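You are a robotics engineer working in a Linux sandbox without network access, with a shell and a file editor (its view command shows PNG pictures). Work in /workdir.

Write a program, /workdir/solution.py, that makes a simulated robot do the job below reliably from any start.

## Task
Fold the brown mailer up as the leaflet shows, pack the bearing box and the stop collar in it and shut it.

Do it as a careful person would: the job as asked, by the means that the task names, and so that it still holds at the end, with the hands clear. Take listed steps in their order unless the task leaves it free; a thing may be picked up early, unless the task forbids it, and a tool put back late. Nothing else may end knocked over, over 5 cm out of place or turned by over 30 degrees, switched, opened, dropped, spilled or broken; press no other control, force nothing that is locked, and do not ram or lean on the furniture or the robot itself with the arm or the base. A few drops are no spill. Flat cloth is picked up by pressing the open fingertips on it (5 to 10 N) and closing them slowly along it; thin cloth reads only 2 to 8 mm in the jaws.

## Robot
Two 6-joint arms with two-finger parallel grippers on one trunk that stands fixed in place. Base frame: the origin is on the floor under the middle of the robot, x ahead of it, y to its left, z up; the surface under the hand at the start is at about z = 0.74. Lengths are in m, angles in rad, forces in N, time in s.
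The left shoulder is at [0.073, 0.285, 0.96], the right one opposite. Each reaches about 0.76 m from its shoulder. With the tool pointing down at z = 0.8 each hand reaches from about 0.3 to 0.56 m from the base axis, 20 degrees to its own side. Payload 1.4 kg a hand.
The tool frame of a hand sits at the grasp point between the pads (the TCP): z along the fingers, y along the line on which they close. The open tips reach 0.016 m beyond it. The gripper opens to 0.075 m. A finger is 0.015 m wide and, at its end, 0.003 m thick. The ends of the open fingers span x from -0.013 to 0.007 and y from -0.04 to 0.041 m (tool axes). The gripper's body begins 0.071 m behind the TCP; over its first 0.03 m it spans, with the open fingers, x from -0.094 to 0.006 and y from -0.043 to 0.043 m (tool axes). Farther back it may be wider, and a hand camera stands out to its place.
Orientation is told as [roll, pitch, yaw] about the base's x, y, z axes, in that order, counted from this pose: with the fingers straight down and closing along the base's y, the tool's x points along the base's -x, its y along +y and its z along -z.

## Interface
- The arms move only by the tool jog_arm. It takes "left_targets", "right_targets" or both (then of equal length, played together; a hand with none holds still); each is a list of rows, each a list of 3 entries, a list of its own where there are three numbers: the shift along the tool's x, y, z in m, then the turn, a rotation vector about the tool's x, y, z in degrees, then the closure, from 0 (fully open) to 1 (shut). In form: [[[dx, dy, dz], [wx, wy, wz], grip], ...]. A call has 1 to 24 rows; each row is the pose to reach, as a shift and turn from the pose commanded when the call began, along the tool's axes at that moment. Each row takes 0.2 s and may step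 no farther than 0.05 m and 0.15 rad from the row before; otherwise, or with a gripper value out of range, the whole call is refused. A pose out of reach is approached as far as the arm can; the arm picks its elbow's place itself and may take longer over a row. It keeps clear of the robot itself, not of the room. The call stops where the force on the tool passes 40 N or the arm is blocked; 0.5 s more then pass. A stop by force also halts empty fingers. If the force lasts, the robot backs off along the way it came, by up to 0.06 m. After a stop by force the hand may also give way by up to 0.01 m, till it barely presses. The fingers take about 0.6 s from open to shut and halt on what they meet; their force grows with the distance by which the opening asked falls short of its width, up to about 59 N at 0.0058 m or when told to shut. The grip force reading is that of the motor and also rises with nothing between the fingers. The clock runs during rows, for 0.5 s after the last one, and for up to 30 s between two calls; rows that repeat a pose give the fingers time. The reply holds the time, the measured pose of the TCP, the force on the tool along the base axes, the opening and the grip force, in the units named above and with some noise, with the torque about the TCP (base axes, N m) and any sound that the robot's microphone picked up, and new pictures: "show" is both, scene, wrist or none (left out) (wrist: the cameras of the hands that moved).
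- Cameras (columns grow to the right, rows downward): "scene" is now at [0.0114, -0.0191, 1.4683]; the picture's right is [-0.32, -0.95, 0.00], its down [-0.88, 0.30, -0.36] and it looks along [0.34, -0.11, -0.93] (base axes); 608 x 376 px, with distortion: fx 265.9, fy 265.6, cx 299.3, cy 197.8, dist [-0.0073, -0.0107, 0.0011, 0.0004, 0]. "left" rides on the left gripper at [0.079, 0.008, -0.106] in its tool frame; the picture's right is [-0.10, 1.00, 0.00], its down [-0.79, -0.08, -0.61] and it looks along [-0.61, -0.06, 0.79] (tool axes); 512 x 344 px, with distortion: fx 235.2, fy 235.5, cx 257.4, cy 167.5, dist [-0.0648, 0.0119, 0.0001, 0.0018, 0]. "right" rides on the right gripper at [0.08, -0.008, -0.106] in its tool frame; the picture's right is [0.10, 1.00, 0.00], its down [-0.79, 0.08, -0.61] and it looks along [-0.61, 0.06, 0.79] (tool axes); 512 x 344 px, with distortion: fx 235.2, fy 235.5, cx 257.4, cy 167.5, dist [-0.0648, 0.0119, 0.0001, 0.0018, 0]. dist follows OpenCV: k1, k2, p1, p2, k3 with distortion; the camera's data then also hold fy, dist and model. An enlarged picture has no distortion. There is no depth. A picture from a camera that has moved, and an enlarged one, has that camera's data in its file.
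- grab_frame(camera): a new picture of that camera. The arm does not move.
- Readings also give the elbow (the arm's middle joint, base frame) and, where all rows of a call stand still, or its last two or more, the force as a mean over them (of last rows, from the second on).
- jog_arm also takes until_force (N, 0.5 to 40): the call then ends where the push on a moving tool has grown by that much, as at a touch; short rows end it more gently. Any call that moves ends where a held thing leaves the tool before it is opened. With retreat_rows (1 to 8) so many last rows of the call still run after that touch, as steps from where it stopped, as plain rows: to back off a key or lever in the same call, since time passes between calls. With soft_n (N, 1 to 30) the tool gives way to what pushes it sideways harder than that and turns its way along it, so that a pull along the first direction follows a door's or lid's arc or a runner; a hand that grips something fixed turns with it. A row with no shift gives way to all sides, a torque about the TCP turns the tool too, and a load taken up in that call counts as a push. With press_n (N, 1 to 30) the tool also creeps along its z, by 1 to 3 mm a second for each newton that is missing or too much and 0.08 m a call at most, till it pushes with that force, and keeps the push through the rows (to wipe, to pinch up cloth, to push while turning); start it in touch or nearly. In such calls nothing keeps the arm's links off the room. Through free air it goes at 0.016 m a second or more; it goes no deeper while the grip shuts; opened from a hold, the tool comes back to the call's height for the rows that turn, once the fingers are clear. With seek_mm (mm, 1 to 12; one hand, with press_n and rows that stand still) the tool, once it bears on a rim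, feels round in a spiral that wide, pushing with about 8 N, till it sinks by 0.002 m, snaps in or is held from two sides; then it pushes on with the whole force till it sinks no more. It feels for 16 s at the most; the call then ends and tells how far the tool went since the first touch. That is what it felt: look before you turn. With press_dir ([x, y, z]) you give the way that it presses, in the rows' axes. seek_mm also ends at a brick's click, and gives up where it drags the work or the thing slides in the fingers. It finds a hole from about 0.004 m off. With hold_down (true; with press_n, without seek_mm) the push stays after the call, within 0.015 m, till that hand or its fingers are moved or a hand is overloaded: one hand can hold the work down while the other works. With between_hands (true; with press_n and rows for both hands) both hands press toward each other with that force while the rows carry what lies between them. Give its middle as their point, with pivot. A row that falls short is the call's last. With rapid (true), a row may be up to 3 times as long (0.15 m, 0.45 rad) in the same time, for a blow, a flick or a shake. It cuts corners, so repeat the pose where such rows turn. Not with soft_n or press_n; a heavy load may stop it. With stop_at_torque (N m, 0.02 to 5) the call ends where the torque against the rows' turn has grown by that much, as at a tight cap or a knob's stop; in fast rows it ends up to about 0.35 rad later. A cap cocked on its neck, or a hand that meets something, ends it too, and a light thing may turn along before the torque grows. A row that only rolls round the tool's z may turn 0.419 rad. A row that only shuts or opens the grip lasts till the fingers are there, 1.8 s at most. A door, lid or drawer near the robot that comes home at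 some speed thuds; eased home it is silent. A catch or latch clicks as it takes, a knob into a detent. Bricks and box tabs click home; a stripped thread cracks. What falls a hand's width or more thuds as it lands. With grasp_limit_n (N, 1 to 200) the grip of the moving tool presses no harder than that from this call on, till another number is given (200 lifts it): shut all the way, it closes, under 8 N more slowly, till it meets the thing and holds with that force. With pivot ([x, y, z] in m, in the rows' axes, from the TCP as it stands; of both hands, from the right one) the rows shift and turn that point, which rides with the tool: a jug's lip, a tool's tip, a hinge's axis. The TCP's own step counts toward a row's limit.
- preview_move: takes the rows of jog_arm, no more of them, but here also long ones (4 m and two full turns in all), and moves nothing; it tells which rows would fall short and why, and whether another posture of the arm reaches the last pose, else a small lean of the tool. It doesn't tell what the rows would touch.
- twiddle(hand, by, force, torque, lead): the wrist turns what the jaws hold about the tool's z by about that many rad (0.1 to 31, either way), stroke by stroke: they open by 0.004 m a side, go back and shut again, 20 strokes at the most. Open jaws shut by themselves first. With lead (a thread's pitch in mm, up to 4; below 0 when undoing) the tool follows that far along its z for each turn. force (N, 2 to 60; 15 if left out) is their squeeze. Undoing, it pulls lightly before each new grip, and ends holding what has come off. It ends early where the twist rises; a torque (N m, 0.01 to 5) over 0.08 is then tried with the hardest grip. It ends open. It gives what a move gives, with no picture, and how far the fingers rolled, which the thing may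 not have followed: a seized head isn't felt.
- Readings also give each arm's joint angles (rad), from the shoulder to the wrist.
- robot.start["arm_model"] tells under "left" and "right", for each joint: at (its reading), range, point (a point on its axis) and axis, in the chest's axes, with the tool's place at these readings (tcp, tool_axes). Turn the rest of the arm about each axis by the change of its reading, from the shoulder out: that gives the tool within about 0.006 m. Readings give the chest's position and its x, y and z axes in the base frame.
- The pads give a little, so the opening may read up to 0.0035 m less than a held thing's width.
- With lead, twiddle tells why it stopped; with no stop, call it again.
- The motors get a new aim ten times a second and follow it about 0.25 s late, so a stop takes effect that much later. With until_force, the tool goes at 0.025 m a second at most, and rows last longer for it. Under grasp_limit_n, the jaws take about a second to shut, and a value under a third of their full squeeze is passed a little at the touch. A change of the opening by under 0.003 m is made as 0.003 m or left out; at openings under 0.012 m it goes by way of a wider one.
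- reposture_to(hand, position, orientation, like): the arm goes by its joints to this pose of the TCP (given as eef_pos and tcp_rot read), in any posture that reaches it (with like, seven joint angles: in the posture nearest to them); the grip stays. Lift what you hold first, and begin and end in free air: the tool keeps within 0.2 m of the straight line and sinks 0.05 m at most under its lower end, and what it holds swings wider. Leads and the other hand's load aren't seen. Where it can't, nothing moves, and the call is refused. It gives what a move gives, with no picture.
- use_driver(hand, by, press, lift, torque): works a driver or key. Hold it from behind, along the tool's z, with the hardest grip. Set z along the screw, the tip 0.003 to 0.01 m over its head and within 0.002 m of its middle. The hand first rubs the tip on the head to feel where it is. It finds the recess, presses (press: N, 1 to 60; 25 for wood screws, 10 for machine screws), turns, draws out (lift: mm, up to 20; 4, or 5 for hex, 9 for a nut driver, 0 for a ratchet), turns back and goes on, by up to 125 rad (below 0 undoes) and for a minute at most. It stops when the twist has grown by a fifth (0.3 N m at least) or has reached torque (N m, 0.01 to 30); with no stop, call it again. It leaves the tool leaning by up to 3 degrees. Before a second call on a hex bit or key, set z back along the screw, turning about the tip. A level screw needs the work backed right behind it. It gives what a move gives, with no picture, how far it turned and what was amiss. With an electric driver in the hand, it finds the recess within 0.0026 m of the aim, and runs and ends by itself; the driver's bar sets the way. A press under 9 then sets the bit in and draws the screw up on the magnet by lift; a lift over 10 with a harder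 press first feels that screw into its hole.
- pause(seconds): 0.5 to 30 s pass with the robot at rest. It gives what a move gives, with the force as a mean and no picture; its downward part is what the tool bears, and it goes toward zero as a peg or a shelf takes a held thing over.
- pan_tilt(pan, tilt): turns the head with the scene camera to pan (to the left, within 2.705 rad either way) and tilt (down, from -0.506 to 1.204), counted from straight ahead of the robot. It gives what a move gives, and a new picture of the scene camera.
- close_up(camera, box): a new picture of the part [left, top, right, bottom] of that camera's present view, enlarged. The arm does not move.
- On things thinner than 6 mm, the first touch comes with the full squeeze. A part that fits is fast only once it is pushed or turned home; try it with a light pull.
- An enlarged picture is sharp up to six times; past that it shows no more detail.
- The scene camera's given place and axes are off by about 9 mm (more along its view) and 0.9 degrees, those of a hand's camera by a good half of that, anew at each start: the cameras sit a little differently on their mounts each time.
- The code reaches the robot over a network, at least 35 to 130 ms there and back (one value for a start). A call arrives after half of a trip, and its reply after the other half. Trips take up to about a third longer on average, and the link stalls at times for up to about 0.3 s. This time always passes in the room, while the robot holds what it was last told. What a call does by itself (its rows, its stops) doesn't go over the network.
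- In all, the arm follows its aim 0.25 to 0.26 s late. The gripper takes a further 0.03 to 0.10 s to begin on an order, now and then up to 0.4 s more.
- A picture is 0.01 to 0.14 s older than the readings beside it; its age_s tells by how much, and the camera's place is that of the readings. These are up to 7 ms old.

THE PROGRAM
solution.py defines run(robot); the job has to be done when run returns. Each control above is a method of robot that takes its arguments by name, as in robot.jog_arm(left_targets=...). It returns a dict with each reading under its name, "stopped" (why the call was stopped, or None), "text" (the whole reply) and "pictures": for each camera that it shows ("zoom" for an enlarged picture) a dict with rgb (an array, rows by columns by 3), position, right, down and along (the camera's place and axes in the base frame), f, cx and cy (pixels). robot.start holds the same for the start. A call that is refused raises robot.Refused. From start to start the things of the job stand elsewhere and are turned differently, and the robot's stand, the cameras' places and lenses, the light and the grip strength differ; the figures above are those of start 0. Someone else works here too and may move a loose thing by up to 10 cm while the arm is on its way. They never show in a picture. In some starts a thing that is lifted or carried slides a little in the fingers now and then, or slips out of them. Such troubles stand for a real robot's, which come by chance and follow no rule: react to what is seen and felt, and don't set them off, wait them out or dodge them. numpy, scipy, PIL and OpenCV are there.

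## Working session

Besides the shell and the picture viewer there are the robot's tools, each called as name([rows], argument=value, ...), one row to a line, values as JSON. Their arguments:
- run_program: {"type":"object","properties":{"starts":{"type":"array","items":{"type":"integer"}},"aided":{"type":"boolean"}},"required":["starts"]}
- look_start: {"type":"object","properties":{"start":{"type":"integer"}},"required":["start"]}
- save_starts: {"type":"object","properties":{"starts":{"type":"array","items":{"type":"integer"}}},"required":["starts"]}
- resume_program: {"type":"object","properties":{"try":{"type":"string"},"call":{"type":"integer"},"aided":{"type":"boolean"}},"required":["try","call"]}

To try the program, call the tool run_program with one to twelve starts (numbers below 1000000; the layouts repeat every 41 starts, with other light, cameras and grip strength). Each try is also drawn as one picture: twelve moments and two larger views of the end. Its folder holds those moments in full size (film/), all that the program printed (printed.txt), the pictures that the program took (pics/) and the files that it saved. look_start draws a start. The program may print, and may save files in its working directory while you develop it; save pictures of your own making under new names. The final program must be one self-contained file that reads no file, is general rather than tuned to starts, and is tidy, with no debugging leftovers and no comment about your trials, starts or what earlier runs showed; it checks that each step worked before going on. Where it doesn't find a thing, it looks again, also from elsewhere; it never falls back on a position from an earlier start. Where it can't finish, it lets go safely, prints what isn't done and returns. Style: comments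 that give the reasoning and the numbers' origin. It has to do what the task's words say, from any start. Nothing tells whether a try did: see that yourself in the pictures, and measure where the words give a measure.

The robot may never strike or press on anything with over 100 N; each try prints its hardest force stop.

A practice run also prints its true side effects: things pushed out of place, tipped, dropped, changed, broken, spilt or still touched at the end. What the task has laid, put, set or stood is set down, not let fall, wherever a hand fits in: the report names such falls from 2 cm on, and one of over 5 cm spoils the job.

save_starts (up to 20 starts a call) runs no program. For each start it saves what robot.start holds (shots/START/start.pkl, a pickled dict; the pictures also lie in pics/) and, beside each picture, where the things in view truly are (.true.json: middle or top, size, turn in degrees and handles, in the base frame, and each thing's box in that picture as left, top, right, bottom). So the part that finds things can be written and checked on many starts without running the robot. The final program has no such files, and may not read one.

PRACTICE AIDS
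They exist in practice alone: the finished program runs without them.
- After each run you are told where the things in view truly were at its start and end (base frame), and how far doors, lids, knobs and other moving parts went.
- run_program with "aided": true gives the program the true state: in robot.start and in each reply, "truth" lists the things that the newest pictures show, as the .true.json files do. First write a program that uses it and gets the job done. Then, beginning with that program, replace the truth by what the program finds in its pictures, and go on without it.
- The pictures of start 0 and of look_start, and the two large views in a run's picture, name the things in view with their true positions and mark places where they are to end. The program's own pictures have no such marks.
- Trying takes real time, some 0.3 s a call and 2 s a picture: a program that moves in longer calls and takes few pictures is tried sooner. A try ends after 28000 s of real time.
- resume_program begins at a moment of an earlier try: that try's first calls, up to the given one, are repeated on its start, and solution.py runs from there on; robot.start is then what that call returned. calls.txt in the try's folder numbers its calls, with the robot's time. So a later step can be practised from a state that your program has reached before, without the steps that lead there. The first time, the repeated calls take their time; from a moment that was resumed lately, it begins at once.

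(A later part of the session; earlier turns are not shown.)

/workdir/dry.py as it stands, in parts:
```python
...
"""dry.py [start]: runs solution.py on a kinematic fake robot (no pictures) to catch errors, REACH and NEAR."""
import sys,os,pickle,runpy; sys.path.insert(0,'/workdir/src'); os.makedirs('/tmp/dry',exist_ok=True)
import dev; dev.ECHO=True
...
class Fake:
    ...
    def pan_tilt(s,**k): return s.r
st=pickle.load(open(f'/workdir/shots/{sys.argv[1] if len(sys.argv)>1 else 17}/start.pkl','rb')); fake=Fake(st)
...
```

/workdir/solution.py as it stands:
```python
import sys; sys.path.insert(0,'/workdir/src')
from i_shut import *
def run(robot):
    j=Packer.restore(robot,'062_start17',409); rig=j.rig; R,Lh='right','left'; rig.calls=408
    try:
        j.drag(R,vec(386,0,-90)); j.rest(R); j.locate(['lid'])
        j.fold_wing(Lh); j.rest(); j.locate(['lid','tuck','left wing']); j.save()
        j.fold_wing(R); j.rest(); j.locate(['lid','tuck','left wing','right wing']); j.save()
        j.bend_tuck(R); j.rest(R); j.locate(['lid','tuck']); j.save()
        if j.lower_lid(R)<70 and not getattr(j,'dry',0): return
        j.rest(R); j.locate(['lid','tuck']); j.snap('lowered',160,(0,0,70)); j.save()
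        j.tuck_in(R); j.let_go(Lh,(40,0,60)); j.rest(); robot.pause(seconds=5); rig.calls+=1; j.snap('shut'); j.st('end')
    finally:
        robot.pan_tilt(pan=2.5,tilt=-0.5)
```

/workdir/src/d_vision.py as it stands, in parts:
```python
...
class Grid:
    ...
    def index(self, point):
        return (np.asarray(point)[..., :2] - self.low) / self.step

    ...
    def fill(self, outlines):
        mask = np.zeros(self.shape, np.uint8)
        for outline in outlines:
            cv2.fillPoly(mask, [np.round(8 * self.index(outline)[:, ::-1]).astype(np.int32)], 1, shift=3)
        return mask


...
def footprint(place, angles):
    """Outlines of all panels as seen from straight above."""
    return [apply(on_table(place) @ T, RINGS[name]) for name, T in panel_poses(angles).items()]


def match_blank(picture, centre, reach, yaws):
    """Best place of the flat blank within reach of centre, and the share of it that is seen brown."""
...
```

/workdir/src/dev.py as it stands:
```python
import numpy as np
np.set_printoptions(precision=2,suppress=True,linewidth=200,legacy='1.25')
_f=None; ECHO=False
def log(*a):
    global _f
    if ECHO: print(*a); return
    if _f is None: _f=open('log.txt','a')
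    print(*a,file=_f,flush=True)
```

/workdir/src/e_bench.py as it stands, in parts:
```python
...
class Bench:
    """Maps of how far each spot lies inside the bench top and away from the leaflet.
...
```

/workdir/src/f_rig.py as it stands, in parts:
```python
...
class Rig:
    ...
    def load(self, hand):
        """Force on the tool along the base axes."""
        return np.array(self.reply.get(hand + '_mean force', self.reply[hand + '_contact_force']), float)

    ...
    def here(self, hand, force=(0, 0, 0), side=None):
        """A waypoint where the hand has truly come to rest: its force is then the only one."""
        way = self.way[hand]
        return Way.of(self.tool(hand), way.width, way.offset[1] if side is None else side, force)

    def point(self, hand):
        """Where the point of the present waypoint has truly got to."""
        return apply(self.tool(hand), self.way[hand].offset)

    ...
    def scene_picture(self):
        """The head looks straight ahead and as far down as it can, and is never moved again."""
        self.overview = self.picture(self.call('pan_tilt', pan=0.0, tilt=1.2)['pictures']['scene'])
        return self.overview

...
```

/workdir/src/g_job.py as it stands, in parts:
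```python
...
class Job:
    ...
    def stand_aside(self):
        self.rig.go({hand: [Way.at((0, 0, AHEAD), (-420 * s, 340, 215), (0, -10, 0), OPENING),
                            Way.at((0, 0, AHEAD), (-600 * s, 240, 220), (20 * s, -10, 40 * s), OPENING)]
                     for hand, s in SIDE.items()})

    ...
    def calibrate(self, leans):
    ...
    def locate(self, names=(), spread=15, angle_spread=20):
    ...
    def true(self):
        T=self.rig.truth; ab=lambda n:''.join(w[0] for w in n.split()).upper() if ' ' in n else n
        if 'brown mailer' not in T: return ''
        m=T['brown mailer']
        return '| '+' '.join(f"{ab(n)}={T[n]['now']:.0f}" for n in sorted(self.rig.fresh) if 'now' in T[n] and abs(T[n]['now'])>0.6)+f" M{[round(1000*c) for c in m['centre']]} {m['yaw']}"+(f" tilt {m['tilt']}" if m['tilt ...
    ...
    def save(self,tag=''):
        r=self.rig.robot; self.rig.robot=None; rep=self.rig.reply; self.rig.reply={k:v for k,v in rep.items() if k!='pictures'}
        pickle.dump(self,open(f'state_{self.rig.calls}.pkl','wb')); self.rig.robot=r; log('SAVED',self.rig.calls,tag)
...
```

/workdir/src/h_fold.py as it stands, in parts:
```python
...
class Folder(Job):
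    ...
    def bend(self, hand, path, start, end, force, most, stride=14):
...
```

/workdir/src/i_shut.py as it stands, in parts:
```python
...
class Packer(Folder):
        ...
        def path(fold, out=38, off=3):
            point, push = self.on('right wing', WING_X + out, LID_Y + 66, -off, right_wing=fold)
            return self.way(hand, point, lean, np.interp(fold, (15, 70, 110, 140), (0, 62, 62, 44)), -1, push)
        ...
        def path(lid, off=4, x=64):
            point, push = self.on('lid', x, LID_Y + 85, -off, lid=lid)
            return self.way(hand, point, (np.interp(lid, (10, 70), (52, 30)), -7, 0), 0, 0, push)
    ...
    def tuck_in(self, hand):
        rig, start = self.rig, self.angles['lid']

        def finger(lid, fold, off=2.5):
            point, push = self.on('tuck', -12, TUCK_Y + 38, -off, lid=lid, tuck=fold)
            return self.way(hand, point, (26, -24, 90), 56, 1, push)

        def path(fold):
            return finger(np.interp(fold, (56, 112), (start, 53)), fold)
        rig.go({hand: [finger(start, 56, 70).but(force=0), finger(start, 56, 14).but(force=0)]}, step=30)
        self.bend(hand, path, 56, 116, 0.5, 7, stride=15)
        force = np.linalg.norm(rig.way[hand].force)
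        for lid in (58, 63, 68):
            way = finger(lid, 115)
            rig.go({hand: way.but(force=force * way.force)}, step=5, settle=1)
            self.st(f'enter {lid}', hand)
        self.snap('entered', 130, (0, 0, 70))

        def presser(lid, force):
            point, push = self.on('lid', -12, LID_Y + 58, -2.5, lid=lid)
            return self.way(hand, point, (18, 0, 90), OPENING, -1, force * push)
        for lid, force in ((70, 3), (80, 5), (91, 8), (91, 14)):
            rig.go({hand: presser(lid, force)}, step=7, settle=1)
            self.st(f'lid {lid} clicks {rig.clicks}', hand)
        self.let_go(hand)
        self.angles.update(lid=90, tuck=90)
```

View /workdir/v/m.png

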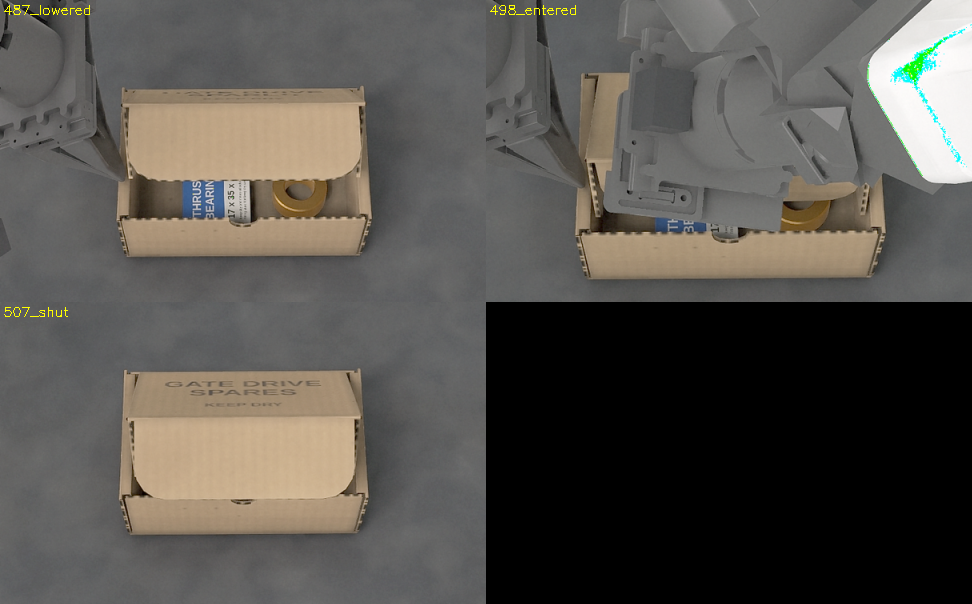

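```bash
cd /workdir && python3 - <<'E'
s=open('src/i_shut.py').read()
a=s.index("        self.bend(hand, path, 56, 116"); b=s.index("        def presser(")
s=s[:a]+'''        self.bend(hand, path, 56, 110, 0.5, 7, stride=15)
        force = rig.way[hand].force
        for lid in (55, 60, 65, 70, 71, 71):
            way = finger(lid, 114)
            force = force + 0.14 * (way.point - rig.point(hand))
            rig.go({hand: way.but(force=force)}, step=5, settle=1)
            self.st(f'enter {lid} {force.round(1)}', hand)
        rig.go({hand: rig.here(hand, force - 3 * UP, -way.offset[1])}, step=5, settle=1)
        self.st('rear', hand)

'''+s[b:]
s=s.replace("((70, 3), (80, 5), (91, 8), (91, 14))","((78, 6), (91, 9), (91, 16))")
open('src/i_shut.py','w').write(s)
E
NOLID=1 ./dry.py 17 2>&1 | tail -30
```

```text
dry ok, t=897
```

resume_program(try="062_start17", call=408, aided=true)

```text
start 17: the program ran to its end; ended at 908 s after 101 calls; force stops 0; side effects: none; picture: runs/072_start17/film.png
truly, at the start (base frame, m): brown mailer middle [0.416, -0.052, 0.741], turned -105.0 degrees; bearing box middle [0.534, 0.222, 0.749], turned 45.0 degrees; brown mailer inside top [0.42, -0.053, 0.743], turned -105.0 degrees; stop collar middle [0.528, -0.239, 0.748], turned 26.0 degrees; brown mailer right inner wall middle [0.367, -0.24, 0.742], turned to -0.0 degrees (shut 90.0, open 0.0); brown mailer right wall top middle [0.376, -0.207, 0.742], turned to -0.0 degrees (shut 90.0, open 0.0); brown mailer right outer wall middle [0.385, -0.173, 0.742], turned to 0.0 degrees (shut 90.0, open 0.0); brown mailer right front ear middle [0.303, -0.141, 0.742], turned to 0.0 degrees (shut 90.0, open 0.0); brown mailer left inner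 wall middle [0.465, 0.136, 0.742], turned to 0.0 degrees (shut 90.0, open 0.0)
truly, at the end (base frame, m): brown mailer middle [0.411, -0.002, 0.741], turned -91.0 degrees; bearing box middle [0.399, 0.019, 0.752], turned 0.0 degrees; brown mailer inside top [0.415, -0.002, 0.743], turned -91.0 degrees; stop collar middle [0.407, -0.047, 0.751], turned 116.0 degrees; brown mailer right wall top middle [0.41, -0.092, 0.805], turned to 86.9 degrees (shut 90.0, open 0.0); brown mailer left wall top middle [0.412, 0.088, 0.805], turned to 87.3 degrees (shut 90.0, open 0.0); brown mailer left front ear middle [0.381, 0.089, 0.772], turned to 89.5 degrees (shut 90.0, open 0.0); brown mailer right front ear middle [0.379, -0.092, 0.772], turned to 89.5 degrees (shut 90.0, open 0.0); brown mailer right outer wall middle [0.41, -0.095, 0.773], turned to 89.6 degrees (shut 90.0, open 0.0); brown mailer left outer wall middle [0.412, 0.092, 0.773], turned to 89.6 degrees (shut 90.0, open 0.0); brown mailer right inner wall middle [0.41, -0.088, 0.774], turned to 92.4 degrees (shut 90.0, open 0.0); brown mailer right lid wing middle [0.411, -0.084, 0.779], turned to 90.1 degrees (shut 90.0, open 0.0); brown mailer left inner wall middle [0.412, 0.084, 0.774], turned to 92.1 degrees (shut 90.0, open 0.0); brown mailer left lid wing middle [0.413, 0.08, 0.779], turned to 91.0 degrees (shut 90.0, open 0.0); brown mailer lid middle [0.412, -0.002, 0.802], turned to 91.2 degrees (shut 90.0, open 0.0); brown mailer front wall middle [0.354, -0.001, 0.773], turned to 89.2 degrees (shut 90.0, open 0.0)
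truly, parts that move: brown mailer right inner wall turns from 90 (shut) to 0 (open) degrees: -0 at the start, -0 to 92.4 on the way, 92.4 at the end; brown mailer right wall top turns from 90 (shut) to 0 (open) degrees: -0 at the start, -0 to 87.1 on the way, 86.9 at the end; brown mailer right outer wall turns from 90 (shut) to 0 (open) degrees: 0 at the start, 0 to 89.6 on the way, 89.6 at the end; brown mailer right front ear turns from 90 (shut) to 0 (open) degrees: 0 at the start, 0 to 89.5 on the way, 89.5 at the end; brown mailer left inner wall turns from 90 (shut) to 0 (open) degrees: 0 at the start, 0 to 92.1 on the way, 92.1 at the end; brown mailer right lid wing turns from 90 (shut) to 0 (open) degrees: 18.2 at the start, 18.2 to 169.2 on the way, 90.1 at the end; brown mailer left wall top turns from 90 (shut) to 0 (open) degrees: 87.4 at the start, 87.3 to 87.4 on the way, 87.3 at the end; brown mailer left lid wing turns from 90 (shut) to 0 (open) degrees: 0 at the start, 0 to 170.4 on the way, 91 at the end
```

```bash
cd /workdir && W=260 ./r2 90 2>&1 | tail -22 | cut -c1-200; ./vv 2 0.8
```

```text
480 861s bend 43 f1.7 r [66.8 7.8 127] e[3 7 0] F[0.3 1.5 0.5] w0.0 | LLW=91 lid=42 RLW=90 TF=52 M[411, -1, 741] -91.0
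481 862s bend 60 f2.3 r [65.2 -9.2 110.3] e[1 3 -1] F[-0.3 1.7 2.1] w0.0 | LLW=91 lid=59 RLW=90 TF=52 M[411, -1, 741] -91.0
482 863s bend 76 f2.5 r [65.9 -19.9 90.8] e[2 3 3] F[1.1 0.5 3.1] w0.0 | LLW=91 lid=72 RLW=90 TF=52 M[411, -1, 741] -91.0
locate [415.8 -0.3 -90.1 41.8 49.3] moved [0.5 0.6 -0.3] 60 0.4 | LLW=91 lid=38 RLW=90 TF=52 M[411, -2, 741] -91.0
SAVED 487 
489 874s bend 68 f0.5 r [-11.2 -54.9 134.7] e[1 -3 3] F[1.3 -2.3 1.6] w56.2 | LLW=91 lid=41 RLW=90 TF=69 M[411, -2, 741] -91.0
490 875s bend 79 f1.0 r [-13.1 -54 123.4] e[-1 -3 3] F[-0.8 -0.6 2.4] w56.2 | LLW=91 lid=45 RLW=90 TF=78 M[411, -2, 741] -91.0
491 876s bend 90 f1.7 r [-11.2 -52.8 112.8] e[1 -5 2] F[0.2 -2.7 0.7] w56.2 | LLW=91 lid=48 RLW=90 TF=88 M[411, -2, 741] -91.0
492 877s bend 100 f2.4 r [-12.4 -45.9 105.8] e[-0 -3 3] F[-0.4 -1.9 1.3] w56.2 | LLW=91 lid=49 RLW=90 TF=100 M[411, -2, 741] -91.0
493 878s bend 109 f3.0 r [-10.4 -42.2 98.9] e[2 -3 1] F[1.8 -4.5 1.7] w56.2 | LLW=91 lid=51 RLW=90 TF=110 M[411, -2, 741] -91.0
494 879s enter 55 [3.2 0.2 -1.5] r [-11.6 -39.9 97.3] e[0 -0 3] F[0 -3 1.1] w56.2 | LLW=91 lid=52 RLW=90 TF=113 M[411, -2, 741] -91.0
495 880s enter 60 [2.9 0.3 -3.1] r [-13.5 -41.4 87.7] e[-1 1 2] F[-1.5 -2.1 2.1] w56.2 | LLW=91 lid=59 RLW=90 TF=113 M[411, -2, 741] -91.0
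496 882s enter 65 [2.6 0.1 -4.7] r [-10 -47.1 71.6] e[2 -4 -5] F[-0.4 -1.6 1.7] w56.2 | LLW=91 lid=66 RLW=90 TF=108 M[411, -2, 741] -91.0
497 883s enter 70 [3 0.3 -5.3] r [-11.5 -46.7 69.3] e[0 -2 2] F[-0.5 -3.1 5.2] w56.3 | LLW=91 lid=68 RLW=90 TF=108 M[411, -2, 741] -91.0
498 884s enter 71 [3.4 0.4 -5.8] r [-11.6 -45.6 67.1] e[0 -1 1] F[-0.3 -3.2 5.5] w56.3 | LLW=91 lid=70 RLW=90 TF=108 M[412, -2, 741] -91.0
499 885s enter 71 [3.5 0.5 -6] r [-11.1 -47.2 66.1] e[1 -3 0] F[-0.2 -5.1 5.1] w56.3 | LLW=91 lid=70 RLW=90 TF=108 M[412, -2, 741] -91.0
500 888s rear r [-7.6 4.6 84.4] e[-1 0 -4] F[-1.4 -2 6.3] w56.3 | LLW=91 lid=76 RLW=90 TF=104 M[412, -2, 741] -91.0
501 890s lid 78 clicks 0 r [-4.1 2.4 72] e[8 -1 -9] F[0.8 0.8 2.1] w75.0 | LLW=91 lid=84 RLW=90 TF=95 M[411, -2, 741] -91.0
502 891s lid 91 clicks 0 r [-6.6 4.3 66.8] e[5 4 -1] F[0.5 1.4 9.1] w75.0 | LLW=91 lid=91 RLW=90 TF=88 M[411, -2, 741] -91.0
503 893s lid 91 clicks 0 r [-5.7 5.3 67.6] e[6 5 -0] F[0.1 1.2 17] w74.9 | LLW=91 lid=91 RLW=90 TF=88 M[411, -2, 741] -91.0
508 900s end l [-299.4 -78.5 208] e[1 -2 -2] F[-0.2 -1.1 -0.3] w75.0 r [298.5 -72.7 209.4] e[-1 2 -1] F[0.3 0.4 -0.5] w74.9 | LLW=91 lid=91 RLW=90 M[411, -2, 741] -91.0
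28.07:17
```

View /workdir/v/m.png

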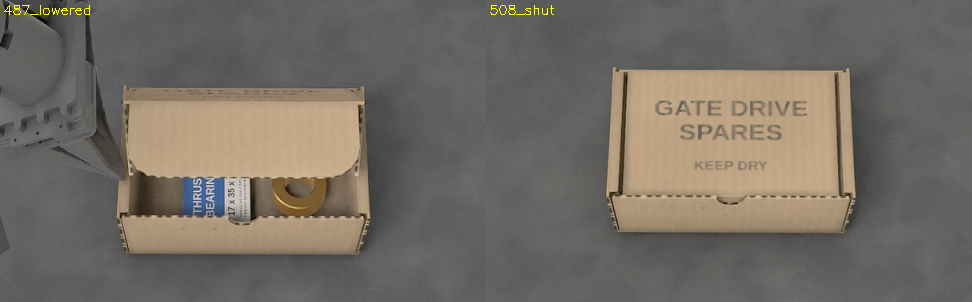

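```bash
cd /workdir && cat src/d_vision.py src/e_calib.py src/e_bench.py; cat src/dev.py
```

```text
from c_mailer import *  #DEV


# ---------------------------------------------------------------- pictures

class Picture:
    """A picture with its lens, the pose that the robot tells for it, and what the robot hides."""

    def __init__(self, data):
        rgb = data['rgb'].astype(np.float32)
        greys = rgb[::4, ::4][abs(warmth(rgb[::4, ::4])) < 0.08]
        grey = np.median(greys, 0) + 1 if len(greys) > 300 else np.ones(3, np.float32)
        self.rgb = rgb * (grey.mean() / grey)       # takes out the camera's colour cast
        self.size = self.rgb.shape[:2]
        self.focal = vec(data['f'], data.get('fy') or data['f'])
        self.centre = vec(data['cx'], data['cy'])
        self.lens = np.array(data['dist'] if data.get('dist') is not None else np.zeros(5), float)
        axes = Rotation.from_matrix(np.column_stack([data['right'], data['down'], data['along']]))
        self.told = pose(axes.as_matrix(), 1000 * np.asarray(data['position']))
        self.pose = self.told
        self.hidden = np.zeros(self.size, np.uint8)
        # Red less blue tells card from bench, robot and leaflet, and mixes linearly at an edge.
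        self.brown = cv2.GaussianBlur(self.rgb[..., 0] - self.rgb[..., 2], (0, 0), 0.6)

    def pixels(self, points):
        """Projects points given in the camera's axes; those far out of view stay just outside."""
        xy = points[:, :2] / np.maximum(points[:, 2:], 5)
        xy /= np.maximum(np.linalg.norm(xy, axis=1, keepdims=True) / 1.8, 1)
        (x, y), (k1, k2, p1, p2, k3) = xy.T, self.lens
        r = x * x + y * y
        skew = np.column_stack([2 * p1 * x * y + p2 * (r + 2 * x * x), p1 * (r + 2 * y * y) + 2 * p2 * x * y])
        return self.centre + self.focal * (xy * (1 + k1 * r + k2 * r * r + k3 * r ** 3)[:, None] + skew)

    def project(self, points):
        return self.pixels(apply(inverse(self.pose), points))

    def lookup(self, image, pixels, outside):
        i = np.round(pixels).astype(int)
        inside = (i >= 3).all(1) & (i[:, 0] < self.size[1] - 3) & (i[:, 1] < self.size[0] - 3)
        return np.where(inside, image[np.clip(i[:, 1], 0, self.size[0] - 1),
                                      np.clip(i[:, 0], 0, self.size[1] - 1)], outside)

    def hide(self, solids, margin):
        """Marks where these parts of the robot stand in the picture."""
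        self.hidden[:] = 0
        for solid in solids:
            points = apply(inverse(self.pose), solid)
            if points[:, 2].min() > 15:
                cv2.fillConvexPoly(self.hidden, cv2.convexHull(self.pixels(points).astype(np.int32)), 1)
        self.hidden = cv2.dilate(self.hidden, np.ones((2 * margin + 1, 2 * margin + 1), np.uint8))

    def from_above(self, grid, height):
        """Colours at the grid's cells on a level plane, and which of them are in sight."""
        pixels = self.project(np.column_stack([grid.points, np.full(len(grid.points), TABLE + height)]))
        seen = self.lookup(self.hidden, pixels, 1).reshape(grid.shape) == 0
        pixels = pixels.astype(np.float32).reshape(*grid.shape, 2)
        return cv2.remap(cv2.GaussianBlur(self.rgb, (0, 0), 0.6), pixels, None, cv2.INTER_LINEAR), seen


class Grid:
    """Cells on the bench; the first index runs along the base's x, the second along its y."""

    def __init__(self, low, high, step):
        self.low, self.step = np.asarray(low, float), step
        x, y = np.meshgrid(*(np.arange(a, b, step) for a, b in zip(low, high)), indexing='ij')
        self.shape, self.points = x.shape, np.column_stack([x.ravel(), y.ravel()])

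    def point(self, index):
        return self.low + self.step * np.asarray(index)

    def index(self, point):
        return (np.asarray(point)[..., :2] - self.low) / self.step

    def lookup(self, image, points):
        i = np.clip(np.round(self.index(points)).astype(int), 0, np.array(self.shape) - 1)
        return image[i[..., 0], i[..., 1]]

    def distance(self, mask):
        """How far each cell lies outside the mask; below zero inside it."""
        mask = (mask > 0).astype(np.uint8)
        outside, inside = (np.minimum(cv2.distanceTransform(m, cv2.DIST_L2, 5), 1000) for m in (1 - mask, mask))
        return self.step * (outside - inside)

    def fill(self, outlines):
        mask = np.zeros(self.shape, np.uint8)
        for outline in outlines:
            cv2.fillPoly(mask, [np.round(8 * self.index(outline)[:, ::-1]).astype(np.int32)], 1, shift=3)
        return mask


def warmth(rgb):
    """About 0.15 for card, 0.45 for brass, 0 for grey things and -0.35 for the bearing box's blue."""
    return (rgb[..., 0] - rgb[..., 2]) / (rgb.sum(-1) + 15)


def footprint(place, angles):
    """Outlines of all panels as seen from straight above."""
    return [apply(on_table(place) @ T, RINGS[name]) for name, T in panel_poses(angles).items()]


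def match_blank(picture, centre, reach, yaws):
    """Best place of the flat blank within reach of centre, and the share of it that is seen brown."""
    step, radius = 4, 310
    grid = Grid(centre - reach - radius, centre + reach + radius + 1, step)
    rgb, seen = picture.from_above(grid, CARD)
    votes = np.where(warmth(rgb) > 0.08, 1, -0.5).astype(np.float32) * seen
    stencil, best = Grid((-radius, -radius), (radius + 1, radius + 1), step), (-1, None)
    for yaw in yaws:
        mask = stencil.fill(footprint((0, 0, yaw), {}))
        weights = 2 * mask.astype(np.float32) - cv2.dilate(mask, np.ones((9, 9), np.uint8))
        scores = cv2.matchTemplate(votes, weights, cv2.TM_CCORR) / mask.sum()
        if scores.max() > best[0]:
            best = scores.max(), vec(*grid.point(np.unravel_index(scores.argmax(), scores.shape)) + radius, yaw)
    return best[1], best[0]


def card_silhouette(picture, poses):
    """Points of the card that should stand against the background: (panel, points, picture normals)."""
    cover = np.zeros(picture.size, np.uint8)
    for name, T in poses.items():
        for z in (-CARD / 2, 0, CARD / 2):
            ring = picture.pixels(apply(T, RINGS[name] + z * UP))
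            cv2.fillPoly(cover, [np.round(8 * ring).astype(np.int32)], 1, shift=3)
    found = []
    for name, T in poses.items():
        points, outward = EDGES[name]
        normals = picture_normals(picture, T, points, outward, UP)
        across = picture.pixels(apply(T, points + UP)) - picture.pixels(apply(T, points))
        points = points + CARD / 2 * np.sign(np.sum(across * normals, 1))[:, None] * UP    # the face that sticks out
        pixels = picture.pixels(apply(T, points))
        free = (apply(T, points)[:, 2] > 30) & (picture.lookup(picture.hidden, pixels, 1) == 0)
        for ahead in (2.5, 4):
            free &= picture.lookup(cover, pixels + ahead * normals, 1) == 0
        found.append((name, points[free], normals[free]))
    return found


def picture_normals(picture, T, points, outward, face):
    """Unit normals in the picture of edges that lie in a face."""
    here = picture.pixels(apply(T, points))
    along = picture.pixels(apply(T, points + np.cross(outward, face))) - here
    normals = along[:, ::-1] * (1, -1) / (np.linalg.norm(along, axis=1, keepdims=True) + 1e-9)
    return normals * np.sign(np.sum((picture.pixels(apply(T, points + outward)) - here) * normals, 1))[:, None]


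# Outer edge and end of an open finger, as (y, z) in the plane x = 6 that faces the hand camera.
FINGER_EDGE = [(37.5, 15), (39.9, 15), (42, 6), (44.8, -14), (57, -40)]


def finger_silhouette(picture, poses):
    """Like card_silhouette for the open fingers; the card is behind them, so the normals point in."""
    points, outward = [], []
    for a, b in zip(FINGER_EDGE, FINGER_EDGE[1:]):
        a, b = vec(6, *a), vec(6, *b)
        for share in np.linspace(0.25, 0.75, 3):
            points += [a + share * (b - a), (a + share * (b - a)) * (1, -1, 1)]
            outward += [np.cross((1, 0, 0), unit(b - a)), np.cross((1, 0, 0), unit(b - a)) * (1, -1, 1)]
    points = np.array(points)
    return [('hand', points, -picture_normals(picture, poses['hand'], points, np.array(outward), (1, 0, 0)))]


def seek_edges(picture, pixels, normals, reach):
    """How far along each normal the brown falls off most steeply; nan where it does not."""
    steps = np.arange(-reach - 1.5, reach + 1.6, 0.5)
    line = pixels[:, None] + steps[None, :, None] * normals[:, None]
    along = (normals[:, ::-1] * (-1, 1))[:, None]
    profile = sum(cv2.remap(picture.brown, (line + k * along).astype(np.float32), None, cv2.INTER_LINEAR,
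                            borderMode=cv2.BORDER_REPLICATE) for k in (-1, 0, 1)) / 3
    fall, steps = profile[:, :-4] - profile[:, 4:], steps[2:-2]
    best = np.clip(np.argmax(fall * (1 - 0.3 * (steps / reach) ** 2), 1), 1, len(steps) - 2)
    a, b, c = (fall[np.arange(len(fall)), best + k] for k in (-1, 0, 1))
    offset = steps[best] + 0.25 * np.clip((a - c) / np.minimum(a - 2 * b + c, -1e-6), -2, 2)
    return np.where((b > 6) & (abs(offset) < reach), offset, np.nan)    # 6 is well over the grain


class EdgeFit:
    """Moves a model until its silhouette lies on the brown edges of the pictures.

    model(x) gives, for each picture, the poses of its parts in that camera's axes. The search
    narrows from round to round, and edges far from the model count less and less."""

    def __init__(self, pictures, model, start, spread, reaches, silhouette=card_silhouette):
        start, spread = np.array(start, float), np.array(spread, float)
        self.x, self.weight = start.copy(), np.zeros((len(start), len(start)))
        self.hits, self.samples = {}, {}
        for reach in reaches:
            edges, self.samples = [], {}
            for k, (picture, poses) in enumerate(zip(pictures, model(self.x))):
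                for name, points, normals in silhouette(picture, poses):
                    self.samples[name] = self.samples.get(name, 0) + len(points)
                    if len(points):
                        pixels = picture.pixels(apply(poses[name], points))
                        offset = seek_edges(picture, pixels, normals, reach)
                        ok = np.isfinite(offset)
                        edges.append((k, name, points[ok], (pixels + offset[:, None] * normals)[ok], normals[ok]))
            if not sum(len(edge[2]) for edge in edges):
                return

            def misses(x):
                poses = model(x)
                return [np.sum((pictures[k].pixels(apply(poses[k][name], points)) - pixels) * normals, 1)
                        for k, name, points, pixels, normals in edges]

            miss, step, scale = np.concatenate(misses(self.x)), np.zeros(len(start)), max(reach / 4, 0.5)
            slopes = np.column_stack([(np.concatenate(misses(self.x + 0.01 * d)) - miss) / 0.01
                                      for d in np.diag(spread)])
            for _ in range(6):
                trust = 0.5 / scale ** 2 / (1 + ((miss + slopes @ step) / scale) ** 2) ** 2
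                weight = slopes.T @ (slopes * trust[:, None])
                step = -np.linalg.solve(weight + np.eye(len(start)),
                                        slopes.T @ (trust * miss) + (self.x - start) / spread)
            self.x, self.weight = self.x + step * spread, weight / np.outer(spread, spread)
        for edge, miss in zip(edges, misses(self.x)):
            self.hits[edge[1]] = self.hits.get(edge[1], 0) + int(np.sum(abs(miss) < 1.5))

    def count(self, names=None):
        return sum(self.hits.get(name, 0) for name in names or self.hits)

    def share(self, names=None):
        """Share of the expected edge points that were found where the model has them."""
        return self.count(names) / max(sum(self.samples.get(name, 0) for name in names or self.samples), 1)

    def whitener(self, floor):
        """Matrix that turns an error in x into units of its uncertainty, which is at least floor."""
        loose = np.linalg.inv(self.weight + 1e-4 * np.eye(len(self.x)))
        return np.linalg.cholesky(np.linalg.inv(loose + np.diag(np.square(floor)))).T
from d_vision import *  #DEV


# ---------------------------------------------------------------- calibration

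SCENE_SPREAD = vec(7, 7, 8, 0.7, 0.7, 0.7)      # the scene camera's stated 9 mm and 0.9 degrees
SIGHT_FLOOR = vec(0.5, 0.5, 0.5, 0.1, 0.1, 0.1)  # play in the joints, which no model removes


class Calibration:
    """Finds the errors of both arms and all cameras from views of the flat blank.

    The blank is a target of known shape, so each view gives the camera's pose over it. The
    fingers in the same view give the camera's pose on the hand. All views together, with the
    errors' usual spread, fix one frame in which arms and cameras agree to a millimetre or two."""

    def __init__(self, arms):
        self.arms, self.scene = arms, np.zeros(6)
        self.places, self.sights, self.mounts = [], [], []

    def camera(self, picture, scene=None, errors=None):
        """True pose of the camera that took the picture."""
        if picture.arm is None:
            return picture.told @ nudge(self.scene if scene is None else scene)
        errors = picture.arm.errors if errors is None else errors[picture.arm.name]
        return picture.arm.true_pose(picture.joints, errors) @ picture.mount @ nudge(errors[12:])

    def add(self, picture):
        """Takes in a view of the blank at the newest place; tells whether it was of use."""
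        place = self.places[-1]
        seen_at, _ = match_blank(picture, place[:2], 48, place[2] + np.arange(-6, 7, 2))
        flat, best = panel_poses({}), None
        for guess in (seen_at, place):
            camera = inverse(on_table(guess)) @ picture.pose
            for reaches in ((14, 9, 5), (5, 3, 2, 2)):
                fit = EdgeFit([picture], lambda x: [{n: inverse(camera @ nudge(x)) @ T for n, T in flat.items()}],
                              np.zeros(6), (15, 15, 15, 3, 3, 3), reaches)
                camera = camera @ nudge(fit.x)
            if best is None or fit.count() > best[0].count():
                best = fit, camera
            if fit.share() > 0.85:
                break
        fit, camera = best
        log('sight', picture.arm and picture.arm.name, fit.count(), round(fit.share(), 2))  #DEV
        if fit.count() < 50 or fit.share() < 0.65:
            return False
        self.sights.append((picture, len(self.places) - 1, camera, fit.whitener(SIGHT_FLOOR)))
        if picture.arm is not None:
            fit = EdgeFit([picture], lambda x: [{'hand': inverse(picture.mount @ nudge(x))}],
                          picture.arm.errors[12:], ARM_SPREAD[12:], (14, 8, 4, 2), finger_silhouette)
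            log('  fingers', fit.count(), fit.x.round(1))  #DEV
            if fit.count() >= 18:
                self.mounts.append((picture.arm.name, fit.x, fit.whitener((1, 1, 1, 0.1, 0.1, 0.1))))
        self.adjust()
        return True

    def adjust(self):
        usual = np.concatenate([np.zeros(6), ARM_USUAL, ARM_USUAL] + self.places)
        spread = np.concatenate([SCENE_SPREAD, ARM_SPREAD, ARM_SPREAD] + [vec(100, 100, 20)] * len(self.places))

        def split(z):
            x = usual + z * spread
            return x[:6], {'left': x[6:24], 'right': x[24:42]}, list(x[42:].reshape(-1, 3))

        def misfit(z):
            scene, errors, places = split(z)
            return np.concatenate(
                [white @ as_nudge(inverse(on_table(places[k]) @ camera) @ self.camera(picture, scene, errors))
                 for picture, k, camera, white in self.sights]
                + [white @ (errors[name][12:] - mount) for name, mount, white in self.mounts] + [z])

        now = np.concatenate([self.scene, self.arms['left'].errors, self.arms['right'].errors] + self.places)
        result = least_squares(misfit, (now - usual) / spread, loss='soft_l1', f_scale=2, max_nfev=6)
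        self.scene, errors, self.places = split(result.x)
        self.cost = result.cost  #DEV
        for name, arm in self.arms.items():
            arm.errors = errors[name]
from e_calib import *  #DEV


# ---------------------------------------------------------------- the bench and the goods

def opened(mask, size):
    return cv2.morphologyEx(mask.astype(np.uint8), cv2.MORPH_OPEN, np.ones((size, size), np.uint8))


def largest_hull(mask, whole=False):
    """The convex hull of the largest patch of a mask, or of the whole of it, as a mask."""
    hull = np.zeros(mask.shape, np.uint8)
    patches, _ = cv2.findContours(mask, cv2.RETR_EXTERNAL, cv2.CHAIN_APPROX_SIMPLE)
    if patches:
        cv2.fillConvexPoly(hull, cv2.convexHull(np.vstack(patches) if whole else max(patches, key=cv2.contourArea)), 1)
    return hull


class Bench:
    """Maps of how far each spot lies inside the bench top and away from the leaflet.

    The top is the large dark patch round the blank. Floor and wall are over twice as bright,
    and the leaflet, which stands within the top's outline, is four times as bright."""

    def __init__(self, picture, place):
        self.grid = Grid((0, -900), (1100, 900), 4)
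        rgb, seen = picture.from_above(self.grid, 0)
        blank = self.grid.distance(self.grid.fill(footprint(place, {})))
        light = rgb.sum(-1) / np.median(rgb.sum(-1)[seen & (blank > 20) & (blank < 80)])
        slope = np.hypot(*np.gradient(np.log(cv2.GaussianBlur(light, (0, 0), 1) + 0.05)))
        even = seen & (light < 1.7) & (slope < 0.045)       # floor in shadow is dark too, but beyond a step
        top = largest_hull(opened(even | (blank < 20), 13))         # legs and rails are under 52 mm thick
        top = largest_hull(top & (even | (blank < 0)), True)
        self.inside = -self.grid.distance(top)
        leaflet = largest_hull(opened(seen & (light > 2.8) & (blank > 8) & (self.inside > 8), 3))
        self.from_leaflet = self.grid.distance(leaflet)

    def margin(self, points):
        return self.grid.lookup(self.inside, points)

    def leaflet_gap(self, points):
        return self.grid.lookup(self.from_leaflet, points)


class Item:
    """One of the two goods: its shape, its tint in a picture and where it was last seen."""

    def __init__(self, name, rim, height, tint, squeeze):
        self.name, self.tint, self.squeeze = name, tint, squeeze
        self.corners = np.array([(x, y, z) for x, y in rim for z in (0, height)], float)
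        self.height, self.width = height, 2 * self.corners[:, 0].max()
        self.round = len(rim) > 4
        self.place = None

    def tinted(self, rgb):
        """Half the item's own warmth keeps clear of both card and bench."""
        return warmth(rgb) / self.tint > 0.55

    def spot(self, picture, bench, around=None, reach=130):
        """Rough place of the patch that has the item's tint and about its size, or None."""
        grid = Grid((100, -700), (800, 700), 3) if around is None else Grid(around[:2] - reach, around[:2] + reach, 2)
        rgb, seen = picture.from_above(grid, 0.7 * self.height)
        likely = (bench.leaflet_gap(grid.points) > 0) & (bench.margin(grid.points) > -70)
        mask = opened(self.tinted(rgb) & seen & likely.reshape(grid.shape), 2)
        _, _, boxes, middles = cv2.connectedComponentsWithStats(cv2.dilate(mask, np.ones((3, 3), np.uint8)))
        fitting = [(box[4], k) for k, box in enumerate(boxes) if k and
                   box[4] * grid.step ** 2 > 300 and max(box[2:4]) * grid.step < 2 * self.width]
        return grid.point(middles[max(fitting)[1]][::-1]) if fitting else None

    def fit(self, picture, spot, floor=0):
        """Exact place of the item near spot, or None if the patch there has not its outline.

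        The patch's extent in 36 directions is compared with that of the item's shape; directions
        in which the robot or the picture's edge cuts it off are left out."""
        def shape(place):
            return picture.project(apply(on_table(place), self.corners + floor * UP))

        near = np.zeros(picture.size, np.uint8)
        region = picture.project(block((-60, 60), (-60, 60), (0, self.height)) + (*spot[:2], TABLE))
        cv2.fillConvexPoly(near, cv2.convexHull(region.astype(np.int32)), 1)
        rgb = cv2.GaussianBlur(picture.rgb, (0, 0), 1)
        own = self.tinted(rgb) & (near > 0) & (picture.hidden == 0)
        if own.sum() < 40:
            return None
        if not self.round:      # half of the box's top is a white label, twice as bright as its blue
            white = (rgb.min(-1) > 0.95 * np.median(rgb[own].max(-1))) & (abs(warmth(rgb)) < 0.07)
            own |= white & (near > 0) & (picture.hidden == 0)
        pixels = np.argwhere(largest_hull(opened(own, 2)))[:, ::-1].astype(float)
        if len(pixels) < 40:
            return None
        ways = np.array([(cos(a), sin(a)) for a in range(0, 360, 10)])
        extent, ends = (pixels @ ways.T).max(0), pixels[(pixels @ ways.T).argmax(0)]
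        free = np.all([picture.lookup(picture.hidden, ends + 3 * way, 1) == 0 for way in ways[::4]], 0)
        if free.sum() < 14:
            return None
        scale = np.ptp(shape((*spot[:2], 0)) @ ways.T, axis=0).min() / self.width      # pixels to the mm

        def misfit(place):
            return ((shape(place) @ ways.T).max(0) - extent)[free] / scale

        best = min((least_squares(misfit, (*spot[:2], yaw), loss='soft_l1', max_nfev=25)
                    for yaw in ((0,) if self.round else (0, 30, 60))), key=lambda result: result.cost)
        miss = np.percentile(abs(best.fun), 80)
        log('  item', self.name, best.x.round(1), 'miss', round(miss, 1), free.sum())  #DEV
        return best.x if miss < 2 + 1.5 / scale else None


def goods():
    """Sizes as measured in pictures. The carton is gripped gently, the heavy brass ring firmly."""
    return [Item('bearing box', [(27, 27), (-27, 27), (-27, -27), (27, -27)], 18, -0.33, 14),
            Item('stop collar', arc(0, 0, 22, 0, 345, 24), 17, 0.45, 25)]
import numpy as np
np.set_printoptions(precision=2,suppress=True,linewidth=200,legacy='1.25')
_f=None; ECHO=False
def log(*a):
    global _f
    if ECHO: print(*a); return
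    if _f is None: _f=open('log.txt','a')
    print(*a,file=_f,flush=True)
```

```bash
cd /workdir && cat > maps.py <<'E'
import sys; sys.path.insert(0,'/workdir/src')
from i_shut import *
import pickle,json,glob
B=pickle.load(open('benches.pkl','rb'))
def items(s):
    out={}
    for f in glob.glob(f'shots/{s}/pics/*.true.json')+glob.glob(f'shots/{s}/*.true.json'):
        d=json.load(open(f)); d=d if isinstance(d,list) else d.get('things',d)
        for t in d:
            if t['name'] in('bearing box','stop collar'): out[t['name']]=1000*np.array((t.get('centre') or t.get('middle'))[:2])
    return out
def draw(s,extra=()):
    b,place=B[s]; g=b.grid
    im=np.zeros(g.shape+(3,),np.uint8)+200; im[b.inside>0]=(90,90,90); im[b.from_leaflet<=0]=255
    im[g.fill(footprint(place,{}))>0]=(110,150,190)
    for n,p in items(s).items(): cv2.circle(im,tuple(int(v) for v in g.index(p)[::-1]),7,(200,80,0) if 'box' in n else (0,200,255),-1)
    for pl,A,col in extra:
        for o in footprint(pl,A): cv2.polylines(im,[np.round(g.index(o)[:,::-1]).astype(np.int32)],True,col,1)
    im[42,112:338]=(0,0,255); im[100,225]=(0,255,0); im[99:102,224:227]=(0,255,0)
    im=np.ascontiguousarray(im[:250,30:420][::-1,::-1]); cv2.putText(im,str(s),(4,20),0,.7,(0,0,0),2); return im
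def sheet(ims,cols=4,scale=.8):
    ims=ims+[ims[0]*0]*(-len(ims)%cols)
    cv2.imwrite('v/m.png',cv2.resize(np.vstack([np.hstack(ims[i:i+cols]) for i in range(0,len(ims),cols)]),None,fx=scale,fy=scale,interpolation=cv2.INTER_AREA))
if __name__=='__main__': sheet([draw(s) for s in range(20)])
E
python3 maps.py
```

```text
(no output)
```

View /workdir/v/m.png

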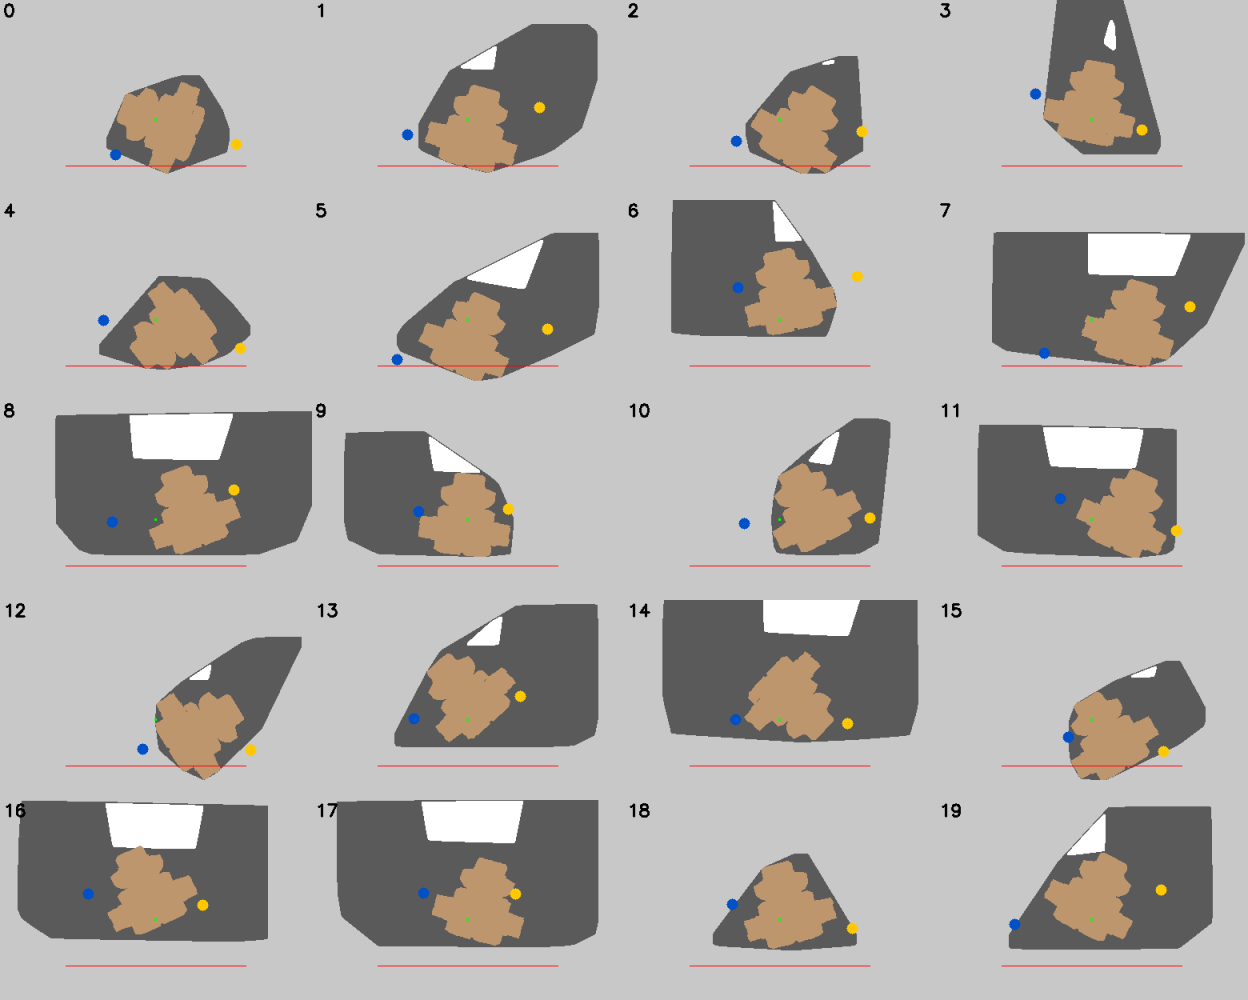

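```bash
cd /workdir && cat > solution.py <<'E'
import sys; sys.path.insert(0,'/workdir/src')
from i_shut import *
def run(robot):
    j=Packer(robot); rig=j.rig; raw=[]
    old=rig.picture
    def picture(data,hand=None):
        raw.append((hand,dict(data),{k:v for k,v in rig.reply.items() if k!='pictures'})); return old(data,hand)
    rig.picture=picture
    try:
        j.stand_aside(); p=rig.scene_picture()
        j.place,share=match_blank(p,vec(400,-50),300,np.arange(-180,180,4)); log('blank',j.place,share)
        rig.bench=Bench(p,j.place)
        j.calibrate([((10,-10,0),110),((35,0,20),75),((15,-20,85),100),((20,-15,-40),90)])
        j.stand_aside(); p=rig.scene_picture(); rig.bench=Bench(p,j.place); j.locate()
        for it in j.items: log(it.name,j.see(it,p),it.place,rig.truth.get(it.name,{}).get('centre'))
    finally:
        del rig.picture
        pickle.dump(raw,open('raw.pkl','wb')); j.save()
        robot.pan_tilt(pan=2.5,tilt=-0.5)
E
python3 -c "import ast;ast.parse(open('solution.py').read())"
```

```text
(no output)
```

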